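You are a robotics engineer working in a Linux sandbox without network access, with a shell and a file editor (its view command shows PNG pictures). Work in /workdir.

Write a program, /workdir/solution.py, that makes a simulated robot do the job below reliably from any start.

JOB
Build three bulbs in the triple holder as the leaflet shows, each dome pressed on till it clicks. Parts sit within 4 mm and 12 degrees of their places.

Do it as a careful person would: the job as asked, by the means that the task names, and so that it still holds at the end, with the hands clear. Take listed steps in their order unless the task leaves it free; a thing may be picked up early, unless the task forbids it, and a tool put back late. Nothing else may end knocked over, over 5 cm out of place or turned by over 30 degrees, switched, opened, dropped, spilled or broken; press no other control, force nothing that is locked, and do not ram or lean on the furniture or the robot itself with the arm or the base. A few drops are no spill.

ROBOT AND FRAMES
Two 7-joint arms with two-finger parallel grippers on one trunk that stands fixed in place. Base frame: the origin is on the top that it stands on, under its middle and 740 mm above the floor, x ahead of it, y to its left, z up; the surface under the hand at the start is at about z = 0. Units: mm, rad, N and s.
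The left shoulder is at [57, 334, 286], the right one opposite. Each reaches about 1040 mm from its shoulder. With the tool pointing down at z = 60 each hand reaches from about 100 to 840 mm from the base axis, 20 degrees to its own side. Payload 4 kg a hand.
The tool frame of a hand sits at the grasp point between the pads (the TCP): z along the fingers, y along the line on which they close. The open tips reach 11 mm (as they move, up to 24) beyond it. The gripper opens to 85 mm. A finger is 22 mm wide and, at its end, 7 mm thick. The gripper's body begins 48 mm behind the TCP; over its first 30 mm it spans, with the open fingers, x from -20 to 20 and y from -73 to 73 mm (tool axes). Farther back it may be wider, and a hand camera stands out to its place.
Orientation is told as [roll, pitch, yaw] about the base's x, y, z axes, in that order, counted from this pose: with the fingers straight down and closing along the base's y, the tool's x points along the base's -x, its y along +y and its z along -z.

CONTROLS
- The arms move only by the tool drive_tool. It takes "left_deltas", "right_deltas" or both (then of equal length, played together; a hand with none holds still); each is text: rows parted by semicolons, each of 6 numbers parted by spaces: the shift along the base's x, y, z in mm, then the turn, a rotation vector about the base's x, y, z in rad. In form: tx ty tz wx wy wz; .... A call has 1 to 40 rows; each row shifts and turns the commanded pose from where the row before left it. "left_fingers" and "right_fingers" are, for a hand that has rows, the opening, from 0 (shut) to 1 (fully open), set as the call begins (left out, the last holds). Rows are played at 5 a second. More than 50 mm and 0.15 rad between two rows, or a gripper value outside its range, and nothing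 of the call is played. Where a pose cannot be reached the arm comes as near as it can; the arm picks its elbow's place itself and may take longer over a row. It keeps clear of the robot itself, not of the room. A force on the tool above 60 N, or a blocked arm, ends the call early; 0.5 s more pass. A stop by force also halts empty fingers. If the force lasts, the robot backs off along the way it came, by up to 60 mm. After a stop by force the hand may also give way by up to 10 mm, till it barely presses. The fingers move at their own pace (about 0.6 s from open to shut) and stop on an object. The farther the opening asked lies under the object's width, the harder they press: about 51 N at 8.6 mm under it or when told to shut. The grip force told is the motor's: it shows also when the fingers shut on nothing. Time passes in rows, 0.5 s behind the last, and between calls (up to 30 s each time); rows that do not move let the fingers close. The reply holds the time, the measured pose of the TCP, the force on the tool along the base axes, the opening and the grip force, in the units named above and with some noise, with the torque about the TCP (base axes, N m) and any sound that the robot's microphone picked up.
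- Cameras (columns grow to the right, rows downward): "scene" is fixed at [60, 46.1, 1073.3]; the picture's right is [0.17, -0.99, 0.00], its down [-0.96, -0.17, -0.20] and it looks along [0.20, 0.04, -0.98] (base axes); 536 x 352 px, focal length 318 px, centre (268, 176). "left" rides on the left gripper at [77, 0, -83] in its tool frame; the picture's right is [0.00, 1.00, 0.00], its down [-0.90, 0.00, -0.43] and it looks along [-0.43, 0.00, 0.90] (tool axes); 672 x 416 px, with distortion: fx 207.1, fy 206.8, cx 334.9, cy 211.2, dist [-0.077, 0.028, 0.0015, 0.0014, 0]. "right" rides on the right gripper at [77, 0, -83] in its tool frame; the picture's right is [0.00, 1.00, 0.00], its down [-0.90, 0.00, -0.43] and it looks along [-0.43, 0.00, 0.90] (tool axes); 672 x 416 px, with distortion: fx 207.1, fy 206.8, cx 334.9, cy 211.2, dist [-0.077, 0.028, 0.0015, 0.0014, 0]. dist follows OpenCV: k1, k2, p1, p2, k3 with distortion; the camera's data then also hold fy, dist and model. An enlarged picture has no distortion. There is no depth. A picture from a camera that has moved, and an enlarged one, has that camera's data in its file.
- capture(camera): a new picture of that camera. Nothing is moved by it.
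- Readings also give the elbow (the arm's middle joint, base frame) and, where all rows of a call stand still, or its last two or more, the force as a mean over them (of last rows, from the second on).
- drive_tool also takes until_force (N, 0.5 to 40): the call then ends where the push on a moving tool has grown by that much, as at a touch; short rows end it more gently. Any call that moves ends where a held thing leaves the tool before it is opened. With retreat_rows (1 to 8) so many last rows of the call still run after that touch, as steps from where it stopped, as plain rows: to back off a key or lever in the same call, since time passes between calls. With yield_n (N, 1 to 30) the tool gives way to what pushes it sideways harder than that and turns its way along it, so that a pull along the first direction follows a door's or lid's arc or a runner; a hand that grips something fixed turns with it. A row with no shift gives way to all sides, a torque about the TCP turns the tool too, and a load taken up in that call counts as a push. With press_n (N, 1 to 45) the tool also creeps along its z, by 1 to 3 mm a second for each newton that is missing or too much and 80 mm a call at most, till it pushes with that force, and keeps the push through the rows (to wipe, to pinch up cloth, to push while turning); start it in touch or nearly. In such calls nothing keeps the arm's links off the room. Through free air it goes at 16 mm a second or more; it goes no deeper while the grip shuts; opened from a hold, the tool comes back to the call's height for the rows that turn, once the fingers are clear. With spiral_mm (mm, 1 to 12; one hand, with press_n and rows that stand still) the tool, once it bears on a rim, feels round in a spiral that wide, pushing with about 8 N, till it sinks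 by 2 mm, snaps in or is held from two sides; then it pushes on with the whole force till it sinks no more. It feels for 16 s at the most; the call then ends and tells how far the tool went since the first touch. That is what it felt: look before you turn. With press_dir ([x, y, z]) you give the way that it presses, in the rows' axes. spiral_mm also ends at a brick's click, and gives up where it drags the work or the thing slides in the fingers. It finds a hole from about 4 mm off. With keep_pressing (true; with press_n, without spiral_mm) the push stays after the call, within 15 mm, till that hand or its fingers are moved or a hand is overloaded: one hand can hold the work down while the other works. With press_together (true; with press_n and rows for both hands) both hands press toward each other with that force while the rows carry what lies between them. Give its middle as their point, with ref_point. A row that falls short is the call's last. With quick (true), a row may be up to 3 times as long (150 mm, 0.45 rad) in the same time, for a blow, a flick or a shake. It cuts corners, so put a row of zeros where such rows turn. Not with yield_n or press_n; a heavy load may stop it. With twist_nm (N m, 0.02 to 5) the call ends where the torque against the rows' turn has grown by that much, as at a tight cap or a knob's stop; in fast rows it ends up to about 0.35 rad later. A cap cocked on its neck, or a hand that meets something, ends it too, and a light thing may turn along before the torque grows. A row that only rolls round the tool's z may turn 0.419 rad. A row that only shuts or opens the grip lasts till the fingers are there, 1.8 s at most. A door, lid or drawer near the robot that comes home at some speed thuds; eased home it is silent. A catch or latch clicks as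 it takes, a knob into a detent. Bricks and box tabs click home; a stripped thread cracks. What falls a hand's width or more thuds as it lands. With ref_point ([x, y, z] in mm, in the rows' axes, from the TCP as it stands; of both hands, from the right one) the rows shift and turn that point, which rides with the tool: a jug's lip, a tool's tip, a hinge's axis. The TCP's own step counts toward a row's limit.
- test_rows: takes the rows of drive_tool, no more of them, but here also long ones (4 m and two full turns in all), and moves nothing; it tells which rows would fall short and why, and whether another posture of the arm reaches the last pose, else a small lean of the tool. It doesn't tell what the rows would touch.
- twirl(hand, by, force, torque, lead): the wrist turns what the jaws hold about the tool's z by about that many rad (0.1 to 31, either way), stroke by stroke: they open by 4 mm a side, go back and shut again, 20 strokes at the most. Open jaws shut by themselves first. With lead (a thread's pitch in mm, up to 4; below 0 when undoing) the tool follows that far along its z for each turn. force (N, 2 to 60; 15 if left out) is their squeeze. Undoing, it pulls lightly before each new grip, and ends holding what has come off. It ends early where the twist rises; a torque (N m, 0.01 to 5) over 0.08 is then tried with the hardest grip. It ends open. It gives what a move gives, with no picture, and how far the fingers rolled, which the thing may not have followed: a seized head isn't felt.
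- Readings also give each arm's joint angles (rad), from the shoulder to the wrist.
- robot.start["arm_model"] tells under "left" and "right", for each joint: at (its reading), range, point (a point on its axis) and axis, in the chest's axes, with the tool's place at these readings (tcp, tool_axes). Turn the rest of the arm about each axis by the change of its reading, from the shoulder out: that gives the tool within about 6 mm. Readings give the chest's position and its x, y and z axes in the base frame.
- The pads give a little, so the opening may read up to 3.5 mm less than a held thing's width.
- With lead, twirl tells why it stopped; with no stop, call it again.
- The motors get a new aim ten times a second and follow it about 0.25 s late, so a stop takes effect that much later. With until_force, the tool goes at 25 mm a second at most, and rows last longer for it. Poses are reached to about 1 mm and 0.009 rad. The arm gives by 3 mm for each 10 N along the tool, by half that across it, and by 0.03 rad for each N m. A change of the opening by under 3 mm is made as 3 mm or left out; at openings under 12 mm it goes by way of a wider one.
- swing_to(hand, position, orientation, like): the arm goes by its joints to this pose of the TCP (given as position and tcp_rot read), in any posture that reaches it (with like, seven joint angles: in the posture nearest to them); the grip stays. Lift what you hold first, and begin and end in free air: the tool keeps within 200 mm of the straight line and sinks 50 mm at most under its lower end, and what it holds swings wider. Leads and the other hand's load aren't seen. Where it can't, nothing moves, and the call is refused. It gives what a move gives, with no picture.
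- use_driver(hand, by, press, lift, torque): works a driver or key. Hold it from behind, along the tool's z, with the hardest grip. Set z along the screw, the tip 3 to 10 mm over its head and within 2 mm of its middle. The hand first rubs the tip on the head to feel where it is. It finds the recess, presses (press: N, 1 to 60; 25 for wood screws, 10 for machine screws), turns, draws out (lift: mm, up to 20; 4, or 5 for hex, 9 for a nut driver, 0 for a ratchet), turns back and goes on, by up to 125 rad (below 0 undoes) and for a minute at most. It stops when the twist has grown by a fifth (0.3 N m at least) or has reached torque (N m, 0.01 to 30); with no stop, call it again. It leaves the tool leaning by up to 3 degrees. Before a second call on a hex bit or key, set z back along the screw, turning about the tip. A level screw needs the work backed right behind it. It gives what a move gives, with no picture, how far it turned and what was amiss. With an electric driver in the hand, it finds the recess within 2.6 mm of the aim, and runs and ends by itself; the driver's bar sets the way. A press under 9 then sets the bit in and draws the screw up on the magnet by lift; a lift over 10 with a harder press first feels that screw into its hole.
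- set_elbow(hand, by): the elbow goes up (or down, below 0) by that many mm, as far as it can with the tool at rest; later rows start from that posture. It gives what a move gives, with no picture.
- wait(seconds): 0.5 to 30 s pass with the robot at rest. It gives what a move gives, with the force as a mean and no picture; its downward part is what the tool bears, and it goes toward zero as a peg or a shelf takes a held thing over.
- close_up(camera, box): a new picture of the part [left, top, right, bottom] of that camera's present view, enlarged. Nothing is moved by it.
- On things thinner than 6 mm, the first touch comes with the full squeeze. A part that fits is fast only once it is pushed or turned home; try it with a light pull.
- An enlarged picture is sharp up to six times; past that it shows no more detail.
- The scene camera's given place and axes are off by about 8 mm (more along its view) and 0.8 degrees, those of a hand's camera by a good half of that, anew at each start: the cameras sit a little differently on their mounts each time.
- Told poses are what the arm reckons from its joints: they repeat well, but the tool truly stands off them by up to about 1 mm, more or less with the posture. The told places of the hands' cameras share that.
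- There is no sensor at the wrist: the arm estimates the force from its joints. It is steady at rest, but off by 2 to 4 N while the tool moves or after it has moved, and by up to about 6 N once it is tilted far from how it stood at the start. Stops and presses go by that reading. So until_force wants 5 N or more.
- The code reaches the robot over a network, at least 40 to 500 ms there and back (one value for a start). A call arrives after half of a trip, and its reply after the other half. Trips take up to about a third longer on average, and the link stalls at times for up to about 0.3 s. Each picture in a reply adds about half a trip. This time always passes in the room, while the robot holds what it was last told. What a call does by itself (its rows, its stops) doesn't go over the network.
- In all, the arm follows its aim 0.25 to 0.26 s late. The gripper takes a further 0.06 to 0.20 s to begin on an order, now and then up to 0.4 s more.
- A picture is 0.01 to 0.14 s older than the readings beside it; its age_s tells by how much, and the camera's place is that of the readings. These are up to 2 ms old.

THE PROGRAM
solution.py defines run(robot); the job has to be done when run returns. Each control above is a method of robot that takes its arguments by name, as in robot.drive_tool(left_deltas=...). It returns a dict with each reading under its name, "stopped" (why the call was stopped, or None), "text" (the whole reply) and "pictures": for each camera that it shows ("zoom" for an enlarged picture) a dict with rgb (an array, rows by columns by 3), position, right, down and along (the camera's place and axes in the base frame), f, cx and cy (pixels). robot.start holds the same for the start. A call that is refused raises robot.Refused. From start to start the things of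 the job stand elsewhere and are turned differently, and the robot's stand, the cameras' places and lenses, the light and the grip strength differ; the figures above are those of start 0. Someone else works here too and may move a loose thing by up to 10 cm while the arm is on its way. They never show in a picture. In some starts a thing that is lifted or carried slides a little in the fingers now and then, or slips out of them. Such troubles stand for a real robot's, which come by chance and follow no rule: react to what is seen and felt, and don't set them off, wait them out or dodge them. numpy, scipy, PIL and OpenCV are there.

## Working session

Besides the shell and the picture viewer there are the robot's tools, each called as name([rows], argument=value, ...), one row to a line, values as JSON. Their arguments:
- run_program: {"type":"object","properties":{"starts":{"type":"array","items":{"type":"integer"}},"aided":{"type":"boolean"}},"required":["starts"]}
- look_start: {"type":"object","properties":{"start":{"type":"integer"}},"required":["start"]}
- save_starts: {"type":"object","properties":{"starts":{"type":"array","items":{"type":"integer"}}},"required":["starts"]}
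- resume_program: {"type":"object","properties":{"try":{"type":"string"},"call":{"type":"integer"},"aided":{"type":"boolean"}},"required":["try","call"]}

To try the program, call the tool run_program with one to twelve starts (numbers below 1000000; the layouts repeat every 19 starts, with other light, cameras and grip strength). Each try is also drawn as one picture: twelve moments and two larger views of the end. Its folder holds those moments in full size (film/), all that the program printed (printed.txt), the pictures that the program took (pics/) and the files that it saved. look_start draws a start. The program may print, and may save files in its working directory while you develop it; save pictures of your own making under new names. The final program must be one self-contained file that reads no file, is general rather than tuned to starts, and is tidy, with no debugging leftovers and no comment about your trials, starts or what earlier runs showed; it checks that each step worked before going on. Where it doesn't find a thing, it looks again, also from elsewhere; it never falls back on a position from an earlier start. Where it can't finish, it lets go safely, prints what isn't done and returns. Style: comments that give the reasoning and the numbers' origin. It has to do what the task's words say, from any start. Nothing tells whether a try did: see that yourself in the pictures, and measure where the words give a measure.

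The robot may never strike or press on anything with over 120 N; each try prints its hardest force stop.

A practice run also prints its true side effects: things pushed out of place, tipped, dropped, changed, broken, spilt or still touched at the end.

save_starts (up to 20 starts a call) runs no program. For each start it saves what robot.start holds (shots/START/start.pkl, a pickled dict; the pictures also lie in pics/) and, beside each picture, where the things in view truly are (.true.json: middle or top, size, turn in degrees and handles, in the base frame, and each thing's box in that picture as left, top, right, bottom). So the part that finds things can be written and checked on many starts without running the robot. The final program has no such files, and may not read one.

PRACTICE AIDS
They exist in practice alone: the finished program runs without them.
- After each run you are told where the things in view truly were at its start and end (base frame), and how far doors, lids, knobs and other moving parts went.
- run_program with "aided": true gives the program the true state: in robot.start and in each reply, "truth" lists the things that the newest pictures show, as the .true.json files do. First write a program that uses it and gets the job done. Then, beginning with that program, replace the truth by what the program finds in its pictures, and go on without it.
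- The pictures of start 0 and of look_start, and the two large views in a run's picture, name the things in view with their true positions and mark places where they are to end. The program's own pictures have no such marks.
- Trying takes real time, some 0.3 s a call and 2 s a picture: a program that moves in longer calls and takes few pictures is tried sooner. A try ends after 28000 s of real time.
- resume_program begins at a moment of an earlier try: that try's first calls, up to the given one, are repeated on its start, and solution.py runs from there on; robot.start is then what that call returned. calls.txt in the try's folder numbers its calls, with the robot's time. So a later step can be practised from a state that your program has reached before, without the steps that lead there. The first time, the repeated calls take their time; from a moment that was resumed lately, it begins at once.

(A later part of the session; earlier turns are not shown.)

run_program(starts=[0], aided=true)

```text
start 0: the program ran to its end; ended at 17 s after 18 calls; force stops 0; side effects: none; picture: runs/003_start0/film.png
truly, at the start (base frame, mm): bulb housing middle [440.0, 64.0, 35.0], turned 79.0 degrees; lamp driver middle [440.0, -289.0, 19.0], turned -134.0 degrees; diode plate middle [450.0, -43.0, 8.0], turned -94.0 degrees; bulb housing middle [138.0, 12.0, 35.0], turned -98.0 degrees; lamp driver middle [467.0, -334.0, 19.0], turned -51.0 degrees; diode plate middle [367.0, -245.0, 8.0], turned -12.0 degrees; bulb housing middle [521.0, 177.0, 35.0], turned -133.0 degrees; diode plate middle [438.0, -236.0, 8.0], turned 152.0 degrees; bulb dome middle [406.0, -130.0, 16.0], turned 134.0 degrees; bulb dome middle [428.0, 140.0, 16.0],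 turned -179.0 degrees; bulb dome middle [439.0, 335.0, 16.0], turned 93.0 degrees; leaflet middle [601.0, -101.0, 133.0], turned -91.0 degrees; housing board middle [260.0, 220.0, 11.0], turned -90.0 degrees; driver board block middle [250.0, -350.0, 9.0], turned -90.0 degrees
truly, at the end (base frame, mm): bulb housing middle [440.0, 64.0, 35.0], turned 79.0 degrees; lamp driver middle [440.0, -289.0, 19.0], turned -134.0 degrees; diode plate middle [450.0, -43.0, 8.0], turned -94.0 degrees; bulb housing middle [138.0, 12.0, 35.0], turned -98.0 degrees; lamp driver middle [467.0, -334.0, 19.0], turned -51.0 degrees; diode plate middle [367.0, -245.0, 8.0], turned -12.0 degrees; bulb housing middle [521.0, 177.0, 35.0], turned -133.0 degrees; lamp driver middle [185.0, -191.0, 19.0], turned 170.0 degrees; diode plate middle [438.0, -236.0, 8.0], turned 152.0 degrees; bulb dome middle [406.0, -130.0, 16.0], turned 134.0 degrees; bulb dome middle [428.0, 140.0, 16.0], turned -179.0 degrees; bulb dome middle [439.0, 335.0, 16.0], turned 93.0 degrees; leaflet middle [601.0, -101.0, 133.0], turned -91.0 degrees; housing board middle [260.0, 220.0, 11.0], turned -90.0 degrees; driver board block middle [250.0, -350.0, 9.0], turned -90.0 degrees
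w: [197.9, -440.1, 668.0]
right joints allow a turn about the tool's z of: [6.109, -1.396]
chest position: [-0.1, -0.1, 285.7]
chest axes: [[1.0, 0.0, 0.0], [0.0, 1.0, 0.0], [0.0, 0.0, 1.0]] []
clock: 12.2
left_position: [440.4, 198.6, 249.3]
left_tcp_rot: [0.0, -0.002, 0.002]
left_ft_force: [0.1, -0.3, 0.0]
left_wrist_torque: [0.1, 0.02, 0.04]
left_finger_gap: 85.2
left_finger_force: 0.1
left_joint angles: [-0.41, 0.497, -1.1, 1.696, 0.466, 1.237, 2.344]
left_elbow: [235.9, 416.0, 657.9]
right_position: [420.6, -270.3, 80.0]
right_tcp_rot: [0.0, 0.002, 0.0]
right_ft_force: [-0.9, 0.6, -0.8]
right_wrist_torque: [-0.04, -0.38, -0.02]
right_finger_gap: 85.2
right_finger_force: 0.0
right_joint angles: [-0.426, 0.672, -0.846, 2.068, 0.759, 0.745, 2.234]
right_elbow: [292.1, -444.1, 617.8]
right joints allow a turn about the tool's z of: [6.283, -1.222]
chest position: [-0.1, -0.1, 285.7]
chest axes: [[1.0, 0.0, 0.0], [0.0, 1.0, 0.0], [0.0, 0.0, 1.0]] []
clock: 15.1
left_position: [440.3, 198.5, 249.3]
left_tcp_rot: [0.0, -0.002, 0.002]
left_ft_force: [0.0, -0.3, -0.1]
left_wrist_torque: [0.11, 0.04, 0.03]
left_finger_gap: 85.2
left_finger_force: 0.1
left_joint angles: [-0.41, 0.497, -1.1, 1.696, 0.466, 1.237, 2.344]
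left_elbow: [235.9, 416.0, 657.9]
right_position: [330.9, -70.7, 199.3]
right_tcp_rot: [0.0, 0.002, 0.0]
right_ft_force: [-0.7, -0.2, -0.4]
right_wrist_torque: [0.09, -0.2, -0.01]
right_finger_gap: 85.2
right_finger_force: 0.2
right_joint angles: [0.028, 0.48, -1.026, 1.874, 0.471, 1.056, 1.894]
right_elbow: [249.8, -332.8, 662.0]
right joints allow a turn about the tool's z of: [5.585, -1.92]
chest position: [-0.1, -0.1, 285.7]
chest axes: [[1.0, 0.0, 0.0], [0.0, 1.0, 0.0], [0.0, 0.0, 1.0]] []
clock: 17.1
left_position: [440.3, 198.5, 249.3]
left_tcp_rot: [0.0, -0.002, 0.002]
left_ft_force: [-0.1, -0.2, -0.1]
left_wrist_torque: [0.09, 0.02, 0.03]
left_finger_gap: 85.2
left_finger_force: 0.0
left_joint angles: [-0.41, 0.497, -1.1, 1.696, 0.466, 1.237, 2.344]
left_elbow: [235.9, 416.0, 657.9]
right_position: [299.9, -69.3, 121.7]
right_tcp_rot: [0.0, 0.0, 0.0]
right_ft_force: [-1.0, 0.0, -0.2]
right_wrist_torque: [0.02, -0.41, -0.21]
right_finger_gap: 85.2
right_finger_force: 0.0
right_joint angles: [0.178, 0.562, -0.904, 2.059, 0.614, 0.813, 1.691]
right_elbow: [278.0, -299.0, 644.9]
right joints allow a turn about the tool's z of: [6.283, -1.92]
chest position: [-0.1, -0.1, 285.7]
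chest axes: [[1.0, 0.0, 0.0], [0.0, 1.0, 0.0], [0.0, 0.0, 1.0]] []
```

```bash
cd /workdir; ls runs/003_start0 runs/003_start0/pics; cat runs/003_start0/calls.txt | cut -c1-200; head -c 5000 runs/003_start0/printed.txt
```

```text
runs/003_start0:
calls.txt
film
film.png
pics
printed.txt
solution.py

runs/003_start0/pics:
000_left.json
000_left.png
000_right.json
000_right.png
000_scene.json
000_scene.png
002_zoom.json
002_zoom.png
003_zoom.json
003_zoom.png
004_zoom.json
004_zoom.png
005_zoom.json
005_zoom.png
006_zoom.json
006_zoom.png
007_zoom.json
007_zoom.png
008_zoom.json
008_zoom.png
009_zoom.json
009_zoom.png
012_zoom.json
012_zoom.png
017_zoom.json
017_zoom.png
020_zoom.json
020_zoom.png
1 1.9 s drive_tool
2 2.0 s close_up
3 2.2 s close_up
4 2.4 s close_up
5 2.6 s close_up
6 2.8 s close_up
7 2.9 s close_up
8 3.1 s close_up
9 3.3 s close_up
10 6.1 s drive_tool
11 6.2 s close_up
12 8.7 s drive_tool
13 10.6 s drive_tool
14 12.2 s drive_tool
15 12.3 s close_up
16 15.1 s drive_tool
17 17.1 s drive_tool
18 17.2 s close_up
clock: 1.9
left_position: [470.7, 271.5, 321.5]
left_tcp_rot: [0.0, -0.002, 0.002]
left_ft_force: [0.0, 0.0, 0.0]
left_wrist_torque: [0.02, -0.01, 0.01]
left_finger_gap: 85.2
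left_finger_force: 0.0
left_joint angles: [-0.6, 0.473, -1.154, 1.487, 0.433, 1.459, 2.581]
left_elbow: [209.0, 442.9, 662.8]
right_position: [449.2, -420.3, 320.2]
right_tcp_rot: [0.002, 0.0, 0.0]
right_ft_force: [-1.1, 0.8, -0.5]
right_wrist_torque: [0.0, -0.24, -0.04]
right_finger_gap: 85.2
right_finger_force: 0.1
right_joint angles: [-0.997, 0.419, -1.129, 1.538, 0.38, 1.426, 2.988]
right_elbow: [143.2, -474.8, 672.1]
right joints allow a turn about the tool's z of: [6.283, -0.698]
chest position: [-0.1, -0.1, 285.7]
chest axes: [[1.0, -0.0001, 0.0], [0.0001, 1.0, 0.0], [0.0, 0.0, 1.0]] []
2.93 times; it has an f, cx and cy of its own
{'position': array([  60. ,   46.1, 1073.3]), 'right': array([ 0.1722, -0.9851,  0.    ]), 'down': array([-0.9642, -0.1685, -0.2048]), 'along': array([ 0.2018,  0.0353, -0.9788]), 'f': 931.9, 'cx': 56.8, 'cy': 457.6, 'age_s': 0.07, 'rgb': (352, 536, 3)}
{'position': array([  60. ,   46.1, 1073.3]), 'right': array([ 0.1722, -0.9851,  0.    ]), 'down': array([-0.9642, -0.1685, -0.2048]), 'along': array([ 0.2018,  0.0353, -0.9788]), 'f': 2033.2, 'cx': 15.2, 'cy': 870.4, 'age_s': 0.117, 'rgb': (352, 536, 3)}
{'position': array([  60. ,   46.1, 1073.3]), 'right': array([ 0.1722, -0.9851,  0.    ]), 'down': array([-0.9642, -0.1685, -0.2048]), 'along': array([ 0.2018,  0.0353, -0.9788]), 'f': 2033.2, 'cx': -400.8, 'cy': 838.4, 'age_s': 0.086, 'rgb': (352, 536, 3)}
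{'position': array([  60. ,   46.1, 1073.3]), 'right': array([ 0.1722, -0.9851,  0.    ]), 'down': array([-0.9642, -0.1685, -0.2048]), 'along': array([ 0.2018,  0.0353, -0.9788]), 'f': 2033.2, 'cx': 28.0, 'cy': 614.4, 'age_s': 0.066, 'rgb': (352, 536, 3)}
{'position': array([  60. ,   46.1, 1073.3]), 'right': array([ 0.1722, -0.9851,  0.    ]), 'down': array([-0.9642, -0.1685, -0.2048]), 'along': array([ 0.2018,  0.0353, -0.9788]), 'f': 2033.2, 'cx': -400.8, 'cy': 582.4, 'age_s': 0.112, 'rgb': (352, 536, 3)}
{'position': array([  60. ,   46.1, 1073.3]), 'right': array([ 0.1722, -0.9851,  0.    ]), 'down': array([-0.9642, -0.1685, -0.2048]), 'along': array([ 0.2018,  0.0353, -0.9788]), 'f': 1792.5, 'cx': 16.9, 'cy': 153.4, 'age_s': 0.092, 'rgb': (352, 536, 3)}
{'position': array([  60. ,   46.1, 1073.3]), 'right': array([ 0.1722, -0.9851,  0.    ]), 'down': array([-0.9642, -0.1685, -0.2048]), 'along': array([ 0.2018,  0.0353, -0.9788]), 'f': 2033.2, 'cx': 31.2, 'cy': 422.4, 'age_s': 0.062, 'rgb': (352, 536, 3)}
{'position': array([  60. ,   46.1, 1073.3]), 'right': array([ 0.1722, -0.9851,  0.    ]), 'down': array([-0.9642, -0.1685, -0.2048]), 'along': array([ 0.2018,  0.0353, -0.9788]), 'f': 2033.2, 'cx': -448.8, 'cy': 294.4, 'age_s': 0.098, 'rgb': (352, 536, 3)}
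clock: 6.1
left_position: [440.0, 64.2, 159.8]
left_tcp_rot: [-0.002, -0.002, 0.002]
left_ft_force: [-0.6, 0.9, -0.2]
left_wrist_torque: [-0.12, 0.02, 0.03]
left_finger_gap: 85.2
left_finger_force: 0.0
left_joint angles: [0.049, 0.709, -0.925, 1.653, 0.623, 1.1, 1.986]
left_elbow: [330.1, 324.0, 607.9]
right_position: [449.5, -420.0, 320.1]
right_tcp_rot: [0.0, 0.0, 0.0]
right_ft_force: [-1.1, 0.7, -0.5]
right_wrist_torque: [0.04, -0.24, -0.05]
right_finger_gap: 85.2
right_finger_force: 0.1
right_joint angles: [-0.993, 0.421, -1.127, 1.536, 0.38, 1.428, 2.986]
right_elbow: [143.1, -474.1, 672.0]
left joints allow a turn about the tool's z of: [1.571, -6.283]
chest position: [-0.1, -0.1, 285.7]
chest axes: [[1.0, 0.0, 0.0], [0.0, 1.0, 0.0], [0.0, 0.0, 1.0]] []
{'position': array([363. ,  63.9, 242.4]), 'right': array([-0.002 ,  1.    , -0.0016]), 'down': array([0.902 , 0.0024, 0.4316]), 'along': array([ 4.316e-01, -5.000e-04, -9.020e-01]), 'f': 702.6, 'cx': 336.2, 'cy': 282.7, 'age_s': 0.033, 'rgb': (416, 672, 3)}
clock: 8.7
left_position: [440.3, 199.7, 249.2]
left_tcp_rot: [0.0, 0.0, 0.002]
left_ft_force: [0.0, -0.2, 0.1]
left_wrist_torque: [0.1, 0.03, 0.04]
left_finger_gap: 85.2
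left_finger_force: 0.0
left_joint angles: [-0.414, 0.496, -1.1, 1.698, 0.466, 1.237, 2.346]
left_elbow: [234.9, 417.2, 658.0]
right_position: [449.5, -420.0, 320.1]
right_tcp_rot: [0.0, 0.0, 0.0]
right_ft_force: [-1.1, 0.6, -0.5]
right_wrist_torque: [0.04, -0.25, -0.06]
right_finger_gap: 85.2
right_finger_force: 0.0
right_joint angles: [-0.993, 0.419, -1.127, 1.536, 0.38, 1.428, 2.986]
right_elbow: [143.1, -474.1, 672.0]
left joints allow a turn about the tool's z of: [1.396, -5.934]
chest position: [-0.1, -0.1, 285.7]
chest axes: [[1.0, 0.0, 0.0], [0.0, 1.0, 0.0], [0.0, 0.0, 1.0]] []
clock: 10.6
left_position: [440.3, 198.6, 249.3]
left_tcp_rot: [0.0, -0.002, 0.002]
left_ft_force: [0.0, -0.3, 0.0]
left_wrist_torque: [0.09, 0.03, 0.05]
left_finger_gap: 85.2
left_finger_force: 0.1
left_joint angles: [-0.41, 0.497, -1.1, 1.696, 0.466, 1.237, 2.344]
left_elbow: [235.9, 416.0, 657.9]
right_position: [400.3, -259.7, 1
```

```bash
cd /workdir; cat > tmp/mont.py <<'E'
import sys,cv2,numpy as np
out=sys.argv[1]; cols=int(sys.argv[2]); fs=sys.argv[3:]
ims=[cv2.imread(f) for f in fs]
H=max(i.shape[0] for i in ims); W=max(i.shape[1] for i in ims)
rows=(len(ims)+cols-1)//cols
M=np.zeros((rows*H,cols*W,3),np.uint8)
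for k,(f,i) in enumerate(zip(fs,ims)):
    i=i.copy(); cv2.putText(i,f.split('/')[-1][:-4],(3,14),0,0.5,(0,255,255),1)
    M[k//cols*H:k//cols*H+i.shape[0],k%cols*W:k%cols*W+i.shape[1]]=i
cv2.imwrite(out,M)
E
P=runs/003_start0/pics; python3 tmp/mont.py tmp/a.png 2 $P/003_zoom.png $P/004_zoom.png $P/005_zoom.png $P/006_zoom.png;  python3 tmp/mont.py tmp/b.png 2 $P/007_zoom.png $P/008_zoom.png $P/009_zoom.png $P/012_zoom.png $P/017_zoom.png $P/020_zoom.png
```

```text
(no output)
```

View /workdir/tmp/a.png

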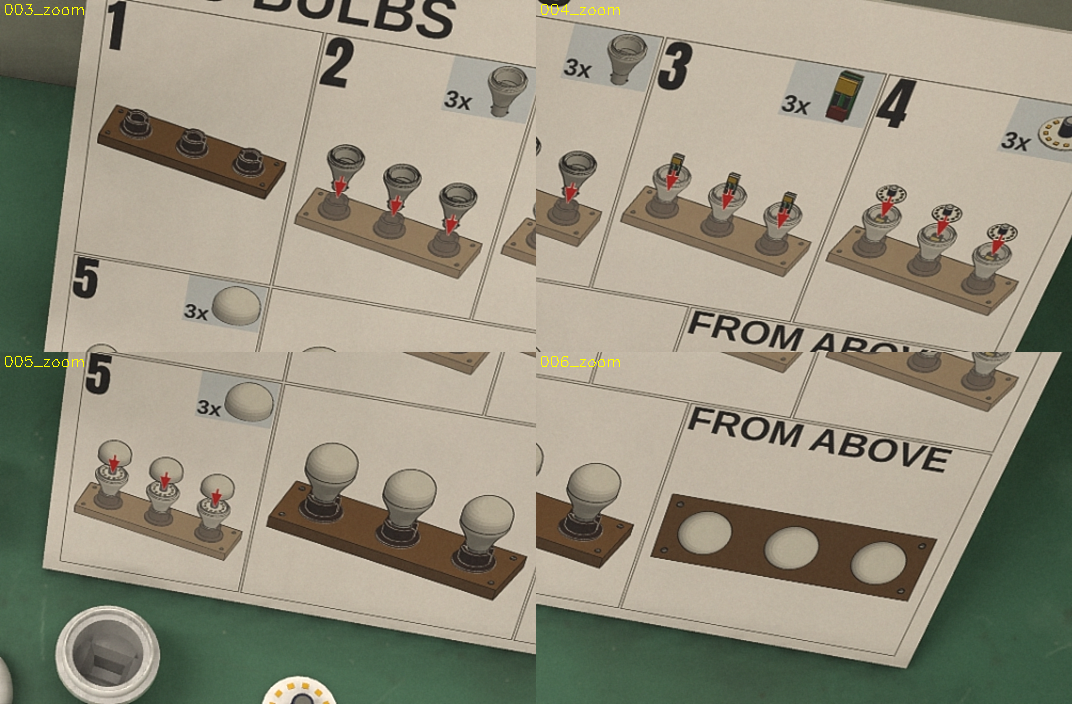

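View /workdir/tmp/b.png

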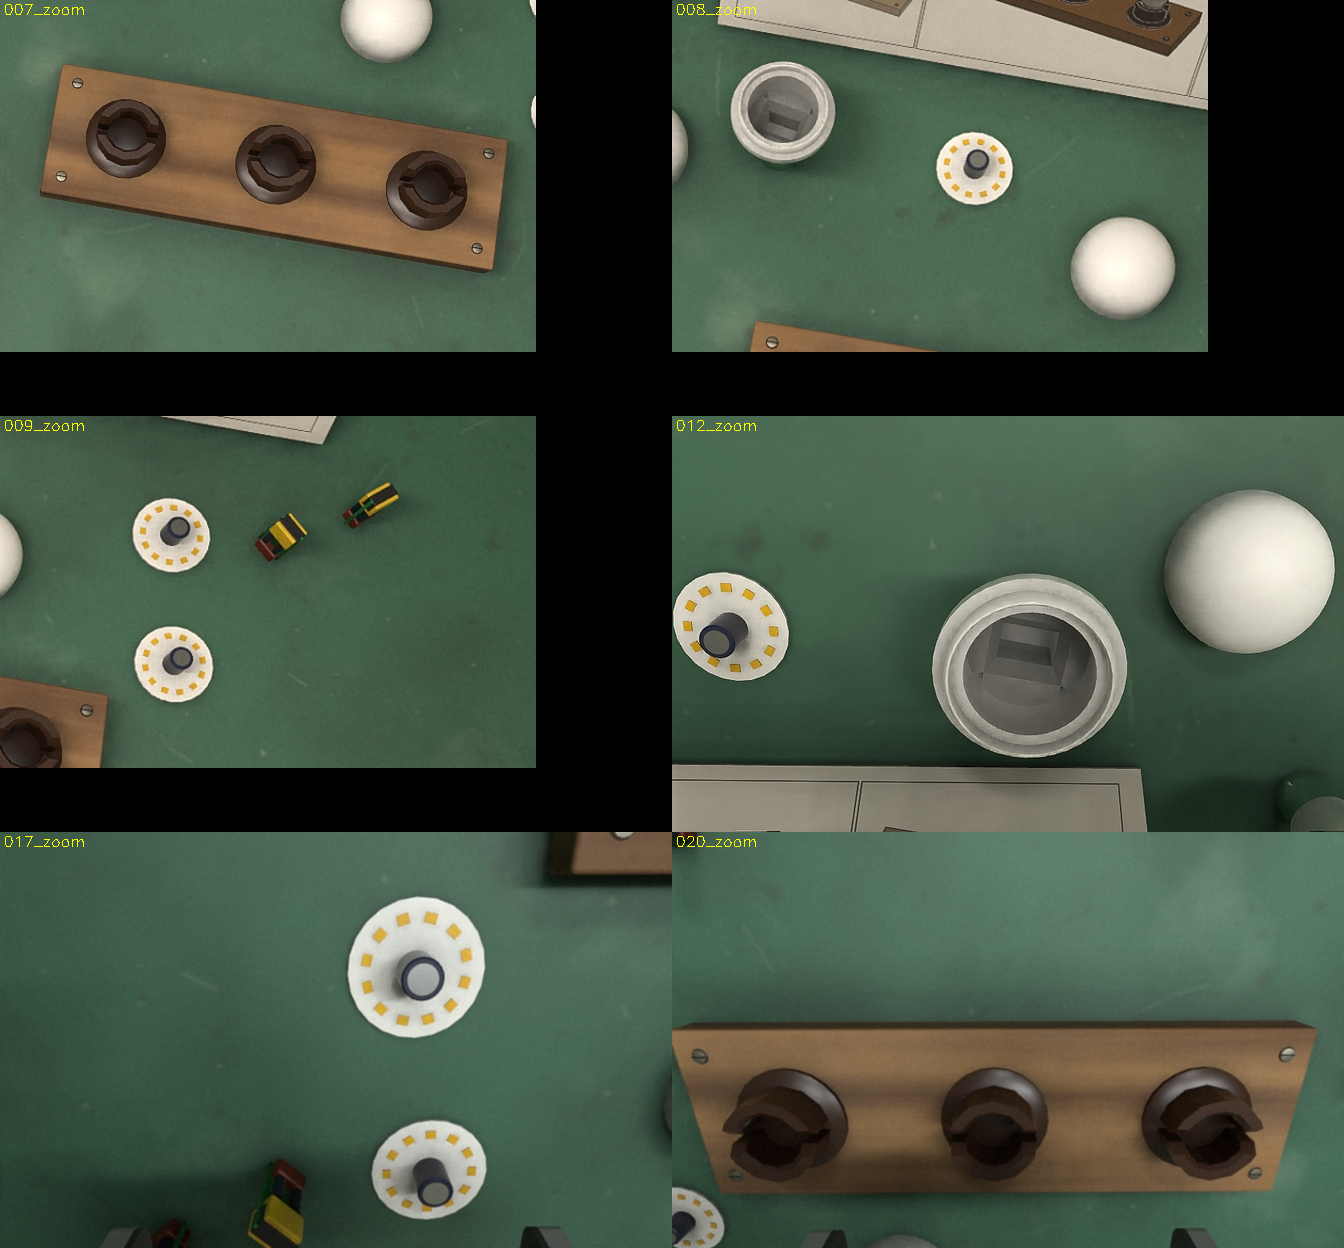

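View /workdir/runs/003_start0/film.png

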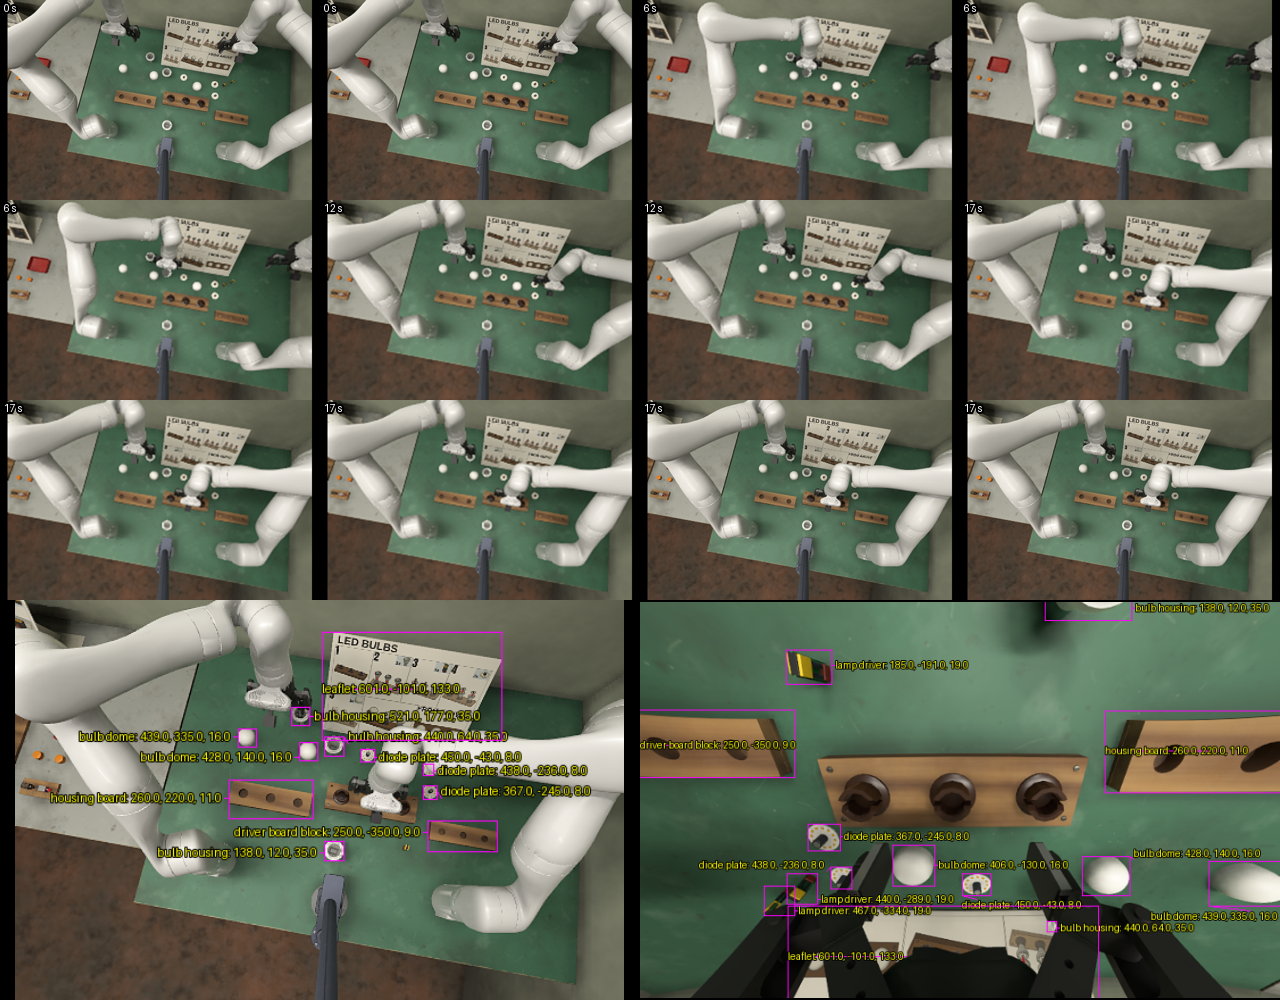

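```bash
cd /workdir; mkdir -p dev; cat > dev/lib0.py <<'E'
import numpy as np, cv2, pickle
from scipy.spatial.transform import Rotation as Rot
R0=np.diag([-1.,1.,-1.])
def Rrpy(rpy): return Rot.from_euler('xyz',rpy).as_matrix()@R0
def rot(yaw=0,pitch=0,roll=0): return Rrpy([roll,pitch,yaw])
def project(p,X):
    X=np.atleast_2d(X)-p['position']
    x=X@p['right']/(X@p['along']); y=X@p['down']/(X@p['along'])
    if 'dist' in p:
        k1,k2,p1,p2,k3=p['dist']; r2=x*x+y*y; g=1+k1*r2+k2*r2*r2
        x,y=x*g+2*p1*x*y+p2*(r2+2*x*x), y*g+p1*(r2+2*y*y)+2*p2*x*y
    return np.c_[p['f']*x+p['cx'],p.get('fy',p['f'])*y+p['cy']]
class Bot:
    def __init__(s,robot):
        s.robot=robot; s.r=robot.start; s.cmd={h:s.pose(h) for h in('left','right')}; s.last={}
    def pose(s,h): return np.array(s.r[h+'_position']),Rrpy(s.r[h+'_tcp_rot'])
    def brief(s,h,tag=''):
        r=s.r
        print(tag,'t',r['clock'],h,r[h+'_position'],r[h+'_tcp_rot'],'F',r[h+'_ft_force'],'T',r[h+'_wrist_torque'],'gap',r[h+'_finger_gap'],r[h+'_finger_force'],'stop',r['stopped'],[ (k,r[k]) for k in r if 'sound' in k or 'heard' in k])
    def move(s,h,pos=None,R=None,step=40,n=None,fingers=None,tag='',**kw):
        p,Q=s.cmd[h]
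        pos=p if pos is None else np.array(pos,float); R=Q if R is None else R
        d=pos-p; rv=Rot.from_matrix(R@Q.T).as_rotvec()
        n=n or int(max(np.ceil(np.linalg.norm(d)/step),np.ceil(np.linalg.norm(rv)/0.12),1))
        row=' '.join(f'{v:.5f}' for v in list(d/n)+list(rv/n))
        if fingers is not None: kw[h+'_fingers']=fingers
        s.r=s.robot.drive_tool(**{h+'_deltas':';'.join([row]*n)},**kw)
        s.cmd[h]=(pos,R)
        if s.r['stopped'] or kw.get('press_n'): s.cmd[h]=s.pose(h)
        s.brief(h,tag+f' ->{np.round(pos,1)}')
        return s.r
    def cap(s,c):
        r=s.robot.capture(camera=c); s.last[c]=r['pictures'][c]; return s.last[c]
    def zoom(s,c,X,half=40,name=None):
        p=s.cap(c); u,v=project(p,X)[0]
        H,W=p['rgb'].shape[:2]; hw=half*W/H
        box=[int(max(u-hw,0)),int(max(v-half,0)),int(min(u+hw,W)),int(min(v+half,H))]
        z=s.robot.close_up(camera=c,box=box)['pictures']['zoom']
        if name:
            pickle.dump((p,z,s.r),open(name+'.pkl','wb')); cv2.imwrite(name+'.png',z['rgb'][...,::-1])
        return z
E
cat > dev/e1.py <<'E'
def run(robot):
    b=Bot(robot)
    b.move('right',(400,-420,320))
    # housing at 521,177 yaw -133 ; side views
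    b.move('left',(470,250,200),rot(0,-0.5))
    b.move('left',(490,215,110),rot(0,-0.8))
    b.zoom('left',(521,177,35),55,'h_side1')
    b.move('left',(490,260,130),rot(-0.75,-0.8))
    b.move('left',(470,232,75),rot(-0.75,-0.9))
    b.zoom('left',(521,177,35),55,'h_side2')
    b.move('left',(470,232,200),rot(0,-0.3))
    b.move('left',(521+77,177,130),rot(0,0))
    b.zoom('left',(521,177,50),40,'h_top')
    b.move('left',(450,250,300),rot(0,0))
    # sockets
    b.move('right',(250,-80,200),rot(0,-0.6))
    b.move('right',(270,-80,130),rot(0,-0.8))
    b.zoom('right',(300,-80,30),40,'s_side1')
    b.move('right',(300,-200,160),rot(1.57,-0.6))
    b.move('right',(300,-215,90),rot(1.57,-0.8))
    b.zoom('right',(300,-160,30),40,'s_side2')
    b.move('right',(300,-215,200),rot(0.8,-0.3))
    b.move('right',(377,-80,100),rot(0,0))
    b.zoom('right',(300,-80,30),40,'s_top')
    b.move('right',(400,-80,200),rot(0,-0.7))
    b.zoom('right',(610,-10,175),40,'l2')
    b.zoom('right',(610,-150,175),40,'l3')
    b.zoom('right',(610,-250,175),40,'l4')
    b.zoom('right',(545,-100,70),40,'l6')
    b.move('right',(380,-310,200),rot(0,-0.7))
    b.move('right',(410,-310,70),rot(0,-0.8))
    b.zoom('right',(440,-289,19),35,'d1')
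    b.zoom('right',(467,-334,19),35,'d2')
    b.zoom('right',(438,-236,8),35,'p1')
    b.zoom('right',(406,-130,16),45,'m1')
    b.move('right',(400,-310,200),rot(0,0))
E
cat dev/lib0.py dev/e1.py > solution.py
```

```text
(no output)
```

run_program(starts=[0], aided=true)

```text
start 0: the program crashed; ended at 37 s after 45 calls; force stops 0; side effects: none; picture: runs/004_start0/film.png
truly, at the start (base frame, mm): bulb housing middle [440.0, 64.0, 35.0], turned 79.0 degrees; lamp driver middle [440.0, -289.0, 19.0], turned -134.0 degrees; diode plate middle [450.0, -43.0, 8.0], turned -94.0 degrees; bulb housing middle [138.0, 12.0, 35.0], turned -98.0 degrees; lamp driver middle [467.0, -334.0, 19.0], turned -51.0 degrees; diode plate middle [367.0, -245.0, 8.0], turned -12.0 degrees; bulb housing middle [521.0, 177.0, 35.0], turned -133.0 degrees; diode plate middle [438.0, -236.0, 8.0], turned 152.0 degrees; bulb dome middle [406.0, -130.0, 16.0], turned 134.0 degrees; bulb dome middle [428.0, 140.0, 16.0], turned -179.0 degrees; bulb dome middle [439.0, 335.0, 16.0], turned 93.0 degrees; leaflet middle [601.0, -101.0, 133.0], turned -91.0 degrees; housing board middle [260.0, 220.0, 11.0], turned -90.0 degrees; driver board block middle [250.0, -350.0, 9.0], turned -90.0 degrees
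truly, at the end (base frame, mm): bulb housing middle [440.0, 64.0, 35.0], turned 79.0 degrees; lamp driver middle [440.0, -289.0, 19.0], turned -134.0 degrees; diode plate middle [450.0, -43.0, 8.0], turned -94.0 degrees; lamp driver middle [467.0, -334.0, 19.0], turned -51.0 degrees; diode plate middle [367.0, -245.0, 8.0], turned -12.0 degrees; bulb housing middle [521.0, 177.0, 35.0], turned -133.0 degrees; diode plate middle [438.0, -236.0, 8.0], turned 152.0 degrees; bulb dome middle [428.0, 140.0, 16.0], turned -179.0 degrees; bulb dome middle [439.0, 335.0, 16.0], turned 93.0 degrees; driver board block middle [250.0, -350.0, 9.0], turned -90.0 degrees; leaflet middle [621.0, -136.0, 133.0], turned -96.0 degrees; housing board middle [260.0, 220.0, 11.0], turned -90.0 degrees
. 200.] t 11.4 left [492.8, 217.9, 234.8] [0.356, -0.276, 0.455] F [-2.0, 0.8, 0.1] T [-0.06, -0.11, -0.18] gap 85.2 0.1 stop None []
 ->[598. 177. 130.] t 13.3 left [620.9, 162.7, 164.4] [0.489, -0.002, 0.434] F [-1.8, -0.9, 1.5] T [0.0, -0.16, 0.0] gap 85.2 0.1 stop None []
 ->[450. 250. 300.] t 15.4 left [472.1, 236.4, 334.9] [0.489, -0.006, 0.433] F [0.0, -0.8, 1.5] T [0.08, 0.06, -0.16] gap 85.2 0.1 stop None []
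 ->[250. -80. 200.] t 18.8 right [249.4, -79.8, 200.0] [0.0, -0.6, -0.005] F [-0.4, -0.2, 0.5] T [-0.02, -0.22, 0.14] gap 85.2 0.1 stop None []
 ->[270. -80. 130.] t 20.2 right [269.4, -80.8, 129.8] [0.0, -0.799, -0.003] F [-0.4, 0.1, 1.7] T [0.1, 0.1, 0.0] gap 85.2 0.0 stop None []
 ->[ 300. -200.  160.] t 21.9 right [270.4, -87.3, 131.5] [-0.012, -0.791, 0.091] F [-0.6, -0.5, 0.9] T [0.1, 0.01, -0.09] gap 85.2 0.1 stop None []
 ->[ 300. -215.   90.] t 23.2 right [271.1, -86.4, 130.9] [-0.011, -0.792, 0.091] F [-0.9, -1.8, 0.3] T [0.21, -0.11, 0.03] gap 85.2 0.1 stop None []
 ->[ 300. -215.  200.] t 26.5 right [270.2, -86.1, 240.7] [-0.646, -0.632, -0.255] F [-0.5, 0.0, -1.8] T [-0.24, -0.14, 0.08] gap 85.2 0.0 stop None []
 ->[377. -80. 100.] t 28.4 right [321.8, 2.7, 173.9] [-0.829, -0.506, -0.688] F [-0.8, -0.5, -1.4] T [-0.08, 0.04, 0.19] gap 85.2 0.0 stop None []
 ->[400. -80. 200.] t 30.6 right [344.4, 3.4, 275.2] [-0.058, -0.932, -1.225] F [-0.6, 0.7, -1.8] T [-0.46, -0.11, 0.08] gap 85.2 0.1 stop None []
 ->[ 380. -310.  200.] t 33.9 right [324.2, -226.9, 274.8] [-0.061, -0.93, -1.222] F [0.0, 0.7, -1.8] T [-0.12, -0.01, 0.08] gap 85.2 0.0 stop None []
 ->[ 410. -310.   70.] t 35.3 right [354.7, -227.3, 144.5] [0.103, -0.97, -1.353] F [0.1, 0.3, 1.1] T [0.19, 0.01, -0.11] gap 85.2 0.0 stop None []
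Traceback (most recent call last):
  File "solution.py", line 76, in run
    b.zoom('right',(406,-130,16),45,'m1')
    ~~~~~~^^^^^^^^^^^^^^^^^^^^^^^^^^^^^^^
  File "solution.py", line 38, in zoom
    z=s.robot.close_up(camera=c,box=box)['pictures']['zoom']
      ~~~~~~~~~~~~~~~~^^^^^^^^^^^^^^^^^^
Refused: 694 is not a number from 0 to 672
```

```bash
cd /workdir; head -14 runs/004_start0/printed.txt; grep -n drive runs/004_start0/calls.txt | head -30; ls runs/004_start0
```

```text
 ->[ 400. -420.  320.] t 1.9 right [398.9, -420.3, 320.7] [0.002, -0.002, 0.0] F [-1.1, 1.0, -1.0] T [-0.06, -0.2, -0.06] gap 85.2 0.1 stop None []
 ->[470. 250. 200.] t 3.6 left [470.0, 249.4, 200.4] [0.002, -0.501, 0.001] F [-0.6, 0.8, -1.5] T [0.02, -0.18, -0.02] gap 85.2 0.0 stop None []
 ->[490. 215. 110.] t 5.9 left [490.0, 213.9, 110.2] [0.002, -0.798, -0.004] F [-1.5, 1.0, -2.0] T [-0.01, -0.38, -0.04] gap 85.2 0.0 stop None []
 ->[490. 260. 130.] t 8.0 left [492.4, 220.5, 113.5] [0.0, -0.791, -0.108] F [-0.6, -0.2, -3.1] T [0.07, -0.43, -0.01] gap 85.2 0.1 stop None []
 ->[470. 232.  75.] t 8.8 left [493.3, 218.0, 110.2] [0.0, -0.792, -0.106] F [-0.5, 0.3, -3.2] T [0.01, -0.31, 0.09] gap 85.2 0.1 stop None []
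 ->[470. 232. 200.] t 11.4 left [492.8, 217.9, 234.8] [0.356, -0.276, 0.455] F [-2.0, 0.8, 0.1] T [-0.06, -0.11, -0.18] gap 85.2 0.1 stop None []
 ->[598. 177. 130.] t 13.3 left [620.9, 162.7, 164.4] [0.489, -0.002, 0.434] F [-1.8, -0.9, 1.5] T [0.0, -0.16, 0.0] gap 85.2 0.1 stop None []
 ->[450. 250. 300.] t 15.4 left [472.1, 236.4, 334.9] [0.489, -0.006, 0.433] F [0.0, -0.8, 1.5] T [0.08, 0.06, -0.16] gap 85.2 0.1 stop None []
 ->[250. -80. 200.] t 18.8 right [249.4, -79.8, 200.0] [0.0, -0.6, -0.005] F [-0.4, -0.2, 0.5] T [-0.02, -0.22, 0.14] gap 85.2 0.1 stop None []
 ->[270. -80. 130.] t 20.2 right [269.4, -80.8, 129.8] [0.0, -0.799, -0.003] F [-0.4, 0.1, 1.7] T [0.1, 0.1, 0.0] gap 85.2 0.0 stop None []
 ->[ 300. -200.  160.] t 21.9 right [270.4, -87.3, 131.5] [-0.012, -0.791, 0.091] F [-0.6, -0.5, 0.9] T [0.1, 0.01, -0.09] gap 85.2 0.1 stop None []
 ->[ 300. -215.   90.] t 23.2 right [271.1, -86.4, 130.9] [-0.011, -0.792, 0.091] F [-0.9, -1.8, 0.3] T [0.21, -0.11, 0.03] gap 85.2 0.1 stop None []
 ->[ 300. -215.  200.] t 26.5 right [270.2, -86.1, 240.7] [-0.646, -0.632, -0.255] F [-0.5, 0.0, -1.8] T [-0.24, -0.14, 0.08] gap 85.2 0.0 stop None []
 ->[377. -80. 100.] t 28.4 right [321.8, 2.7, 173.9] [-0.829, -0.506, -0.688] F [-0.8, -0.5, -1.4] T [-0.08, 0.04, 0.19] gap 85.2 0.0 stop None []
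1:1 1.9 s drive_tool
2:2 3.6 s drive_tool
3:3 5.9 s drive_tool
6:6 8.0 s drive_tool
7:7 8.8 s drive_tool
10:10 11.4 s drive_tool
11:11 13.3 s drive_tool
14:14 15.4 s drive_tool
15:15 18.8 s drive_tool
16:16 20.2 s drive_tool
19:19 21.9 s drive_tool
20:20 23.2 s drive_tool
23:23 26.5 s drive_tool
24:24 28.4 s drive_tool
27:27 30.6 s drive_tool
36:36 33.9 s drive_tool
37:37 35.3 s drive_tool
calls.txt
d1.pkl
d1.png
d2.pkl
d2.png
film
film.png
h_side1.pkl
h_side1.png
h_side2.pkl
h_side2.png
h_top.pkl
h_top.png
l2.pkl
l2.png
l3.pkl
l3.png
l4.pkl
l4.png
l6.pkl
l6.png
p1.pkl
p1.png
pics
printed.txt
s_side1.pkl
s_side1.png
s_side2.pkl
s_side2.png
s_top.pkl
s_top.png
solution.py
```

View /workdir/runs/004_start0/film.png

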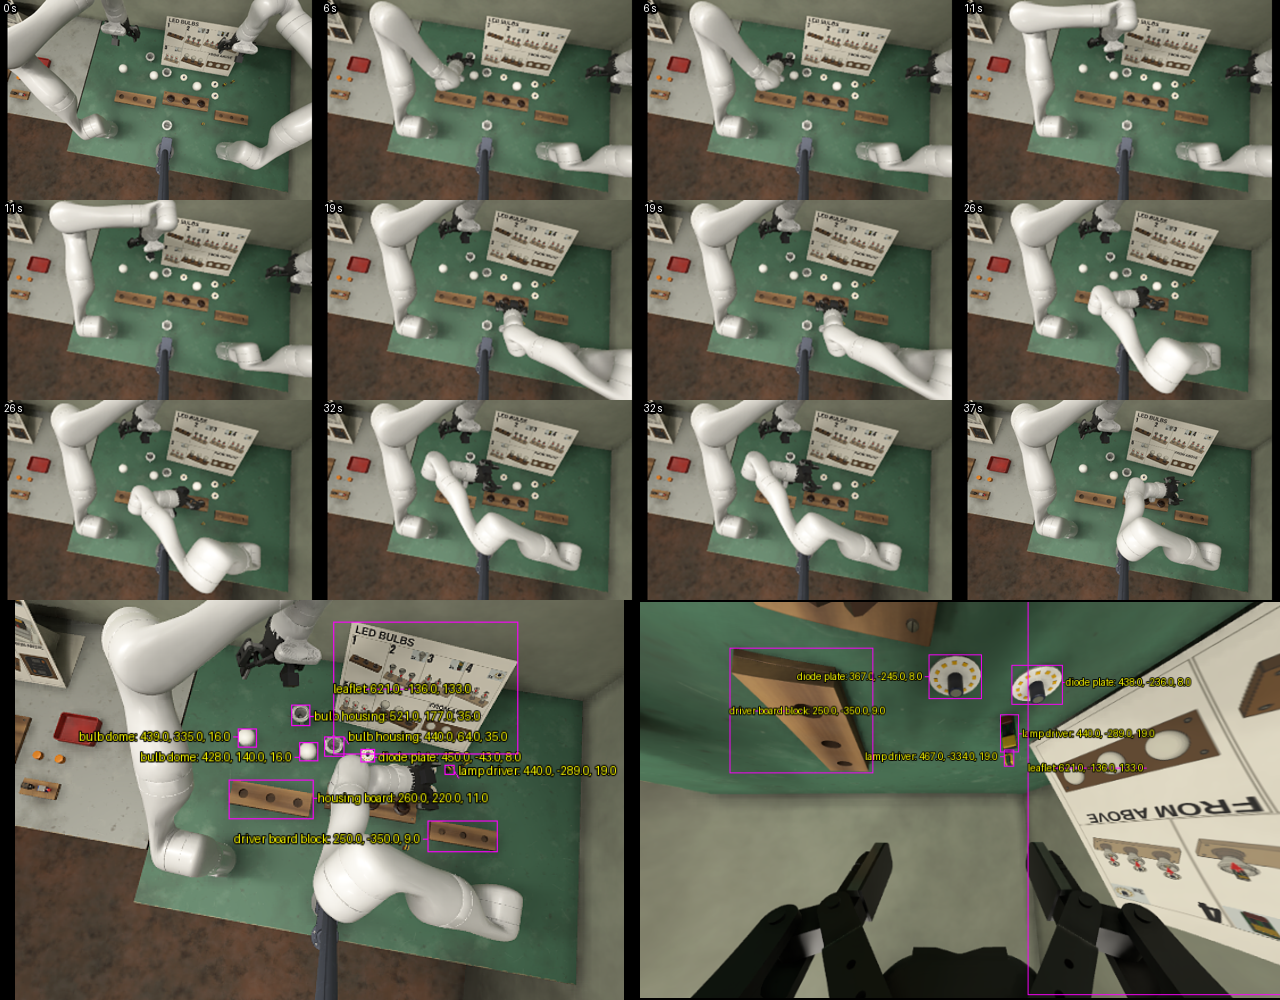

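```bash
cd /workdir; P=runs/004_start0; python3 tmp/mont.py tmp/a.png 2 $P/h_side1.png $P/s_side1.png $P/d1.png $P/p1.png $P/l3.png $P/l4.png
```

```text
(no output)
```

View /workdir/tmp/a.png

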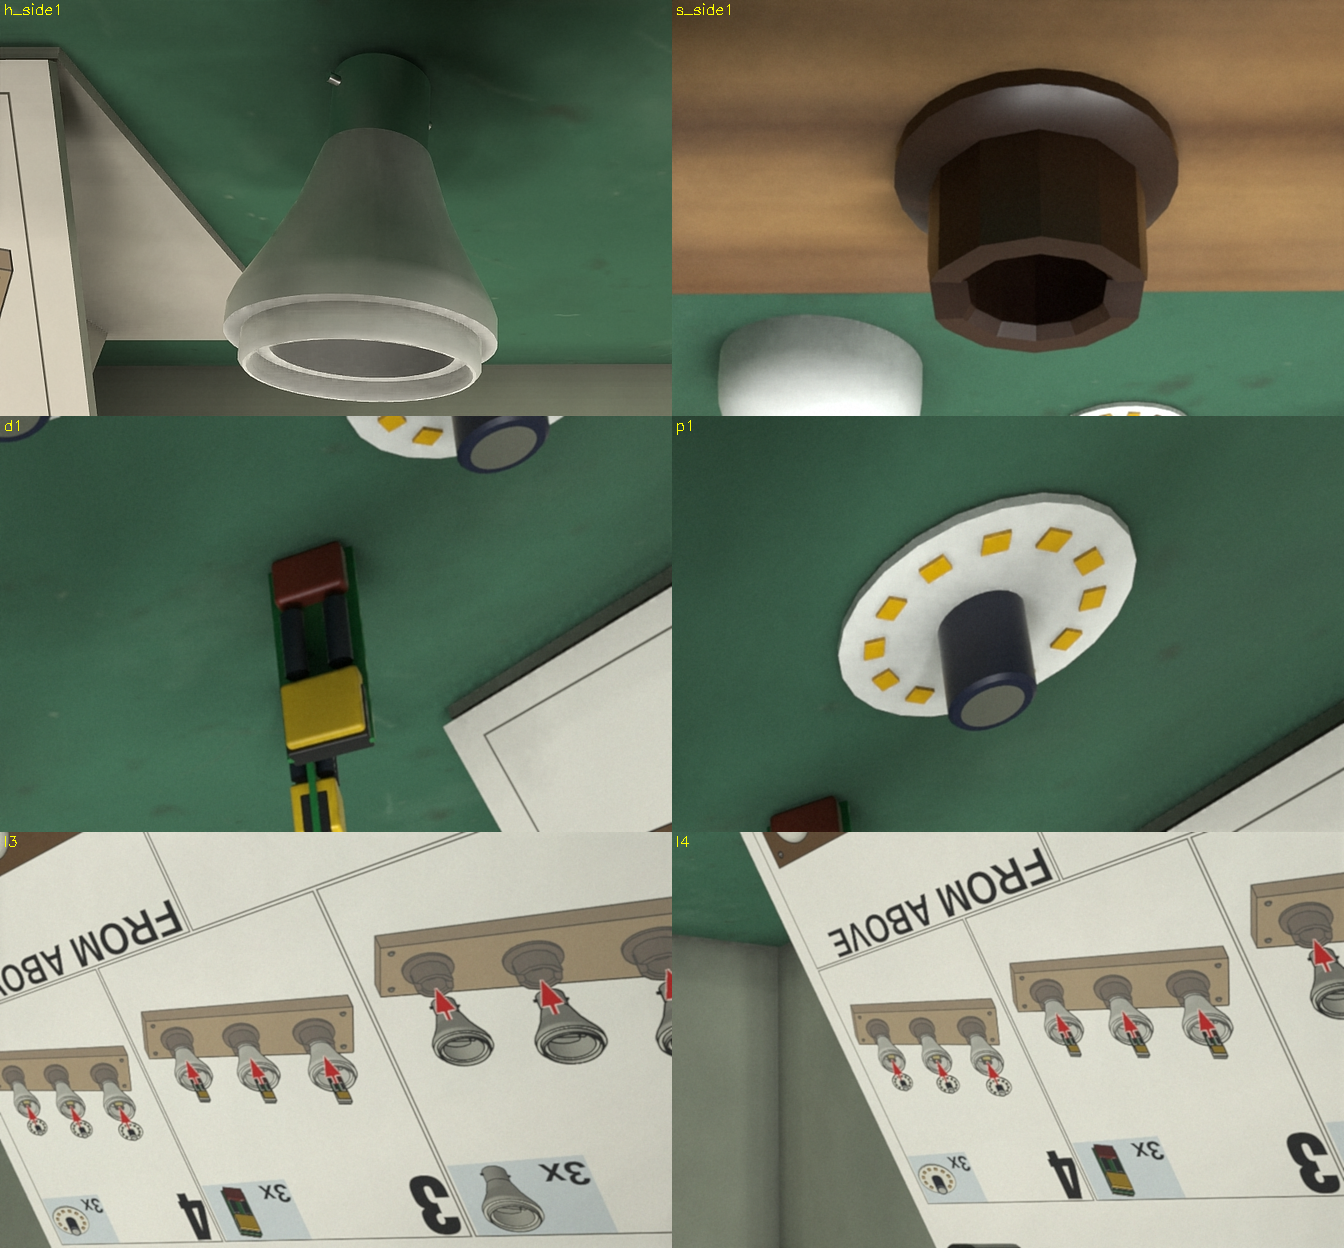

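```bash
cd /workdir; python3 - <<'E'
s=open('dev/lib0.py').read()
s=s.replace("""        if s.r['stopped'] or kw.get('press_n'): s.cmd[h]=s.pose(h)
""","""        m,M=s.pose(h)
        off=np.linalg.norm(m-pos)>4 or Rot.from_matrix(M@R.T).magnitude()>0.03
        if s.r['stopped'] or kw.get('press_n') or off:
            s.cmd[h]=s.pose(h); print('   TEXT:',[l for l in s.r['text'].split('\\n') if not l.startswith(('left_','right_','chest','clock'))], s.r[h+'_joint angles'])
""")
s=s.replace("box=[int(max(u-hw,0))","u=np.clip(u,hw,W-hw); v=np.clip(v,half,H-half)\n        box=[int(max(u-hw,0))")
open('dev/lib0.py','w').write(s)
E
cat > dev/e2.py <<'E'
def run(robot):
    b=Bot(robot)
    b.move('right',(400,-300,300))
    print(b.r.keys())
    for i in range(2): b.move('right',tag='zero')
    for d in (0.5,0.5,0.5,-0.5,-0.5,-0.5,2,-2):
        b.move('right',b.cmd['right'][0]+[d,d,0],tag='small')
    b.r=robot.wait(seconds=2); b.brief('right','wait')
    t=robot.test_rows(right_deltas='-100 100 -200 0 0 1.57'); print(t)
    t=robot.test_rows(right_deltas='-350 0 -200 0 0 0'); print(t)
    t=robot.test_rows(right_deltas='0 0 0 0 0 3;0 0 0 0 0 3'); print(t)
    b.move('right',(300,-160,200),rot(1.57,0))
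    b.move('right',(300,-190,110),rot(1.57,-0.5))
    b.zoom('right',(300,-160,30),40,'s_side2')
    b.move('right',(300,-190,150),rot(1.57,0))
    b.move('right',(300,-3,90),rot(1.57,0))
    b.zoom('right',(300,-80,30),35,'s_top1')
    b.move('right',(377,-80,90),rot(0,0))
    b.zoom('right',(300,-80,30),35,'s_top2')
    b.move('right',(377,-80,200),rot(0,0))
    b.zoom('right',(300,-80,30),70,'s_top3')
    b.move('right',(400,-310,200),rot(0,0))
    b.move('right',(430,-300,70),rot(0,0))
    b.zoom('right',(440,-289,19),35,'d1')
    b.move('right',(430,-300,120),rot(0,0))
    b.move('right',(185+77,-191,120),rot(0,0))
    b.move('right',(185+77,-191,70),rot(0,0))
    b.zoom('right',(185,-191,19),35,'d_top')
    b.move('right',(262,-191,150),rot(0,0))
    b.move('right',(400,-350,250),rot(0,0))
    b.move('left',(138+77,12,200),rot(0,0))
    b.move('left',(138+77,12,90),rot(0,0))
    b.zoom('left',(138,12,50),70,'h_top')
    b.move('left',(138+50,12,100),rot(0,0))
    b.zoom('left',(138,12,50),70,'h_top2')
    b.move('left',(138+77,40,100),rot(0,0))
    b.zoom('left',(138,12,50),70,'h_top3')
    b.move('left',(400,335,200),rot(0,0))
    b.move('left',(400,335,70),rot(0,-0.8))
    b.zoom('left',(439,335,16),65,'m1')
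    b.move('left',(400,335,200),rot(0,0))
E
cat dev/lib0.py dev/e2.py > solution.py
```

```text
(no output)
```

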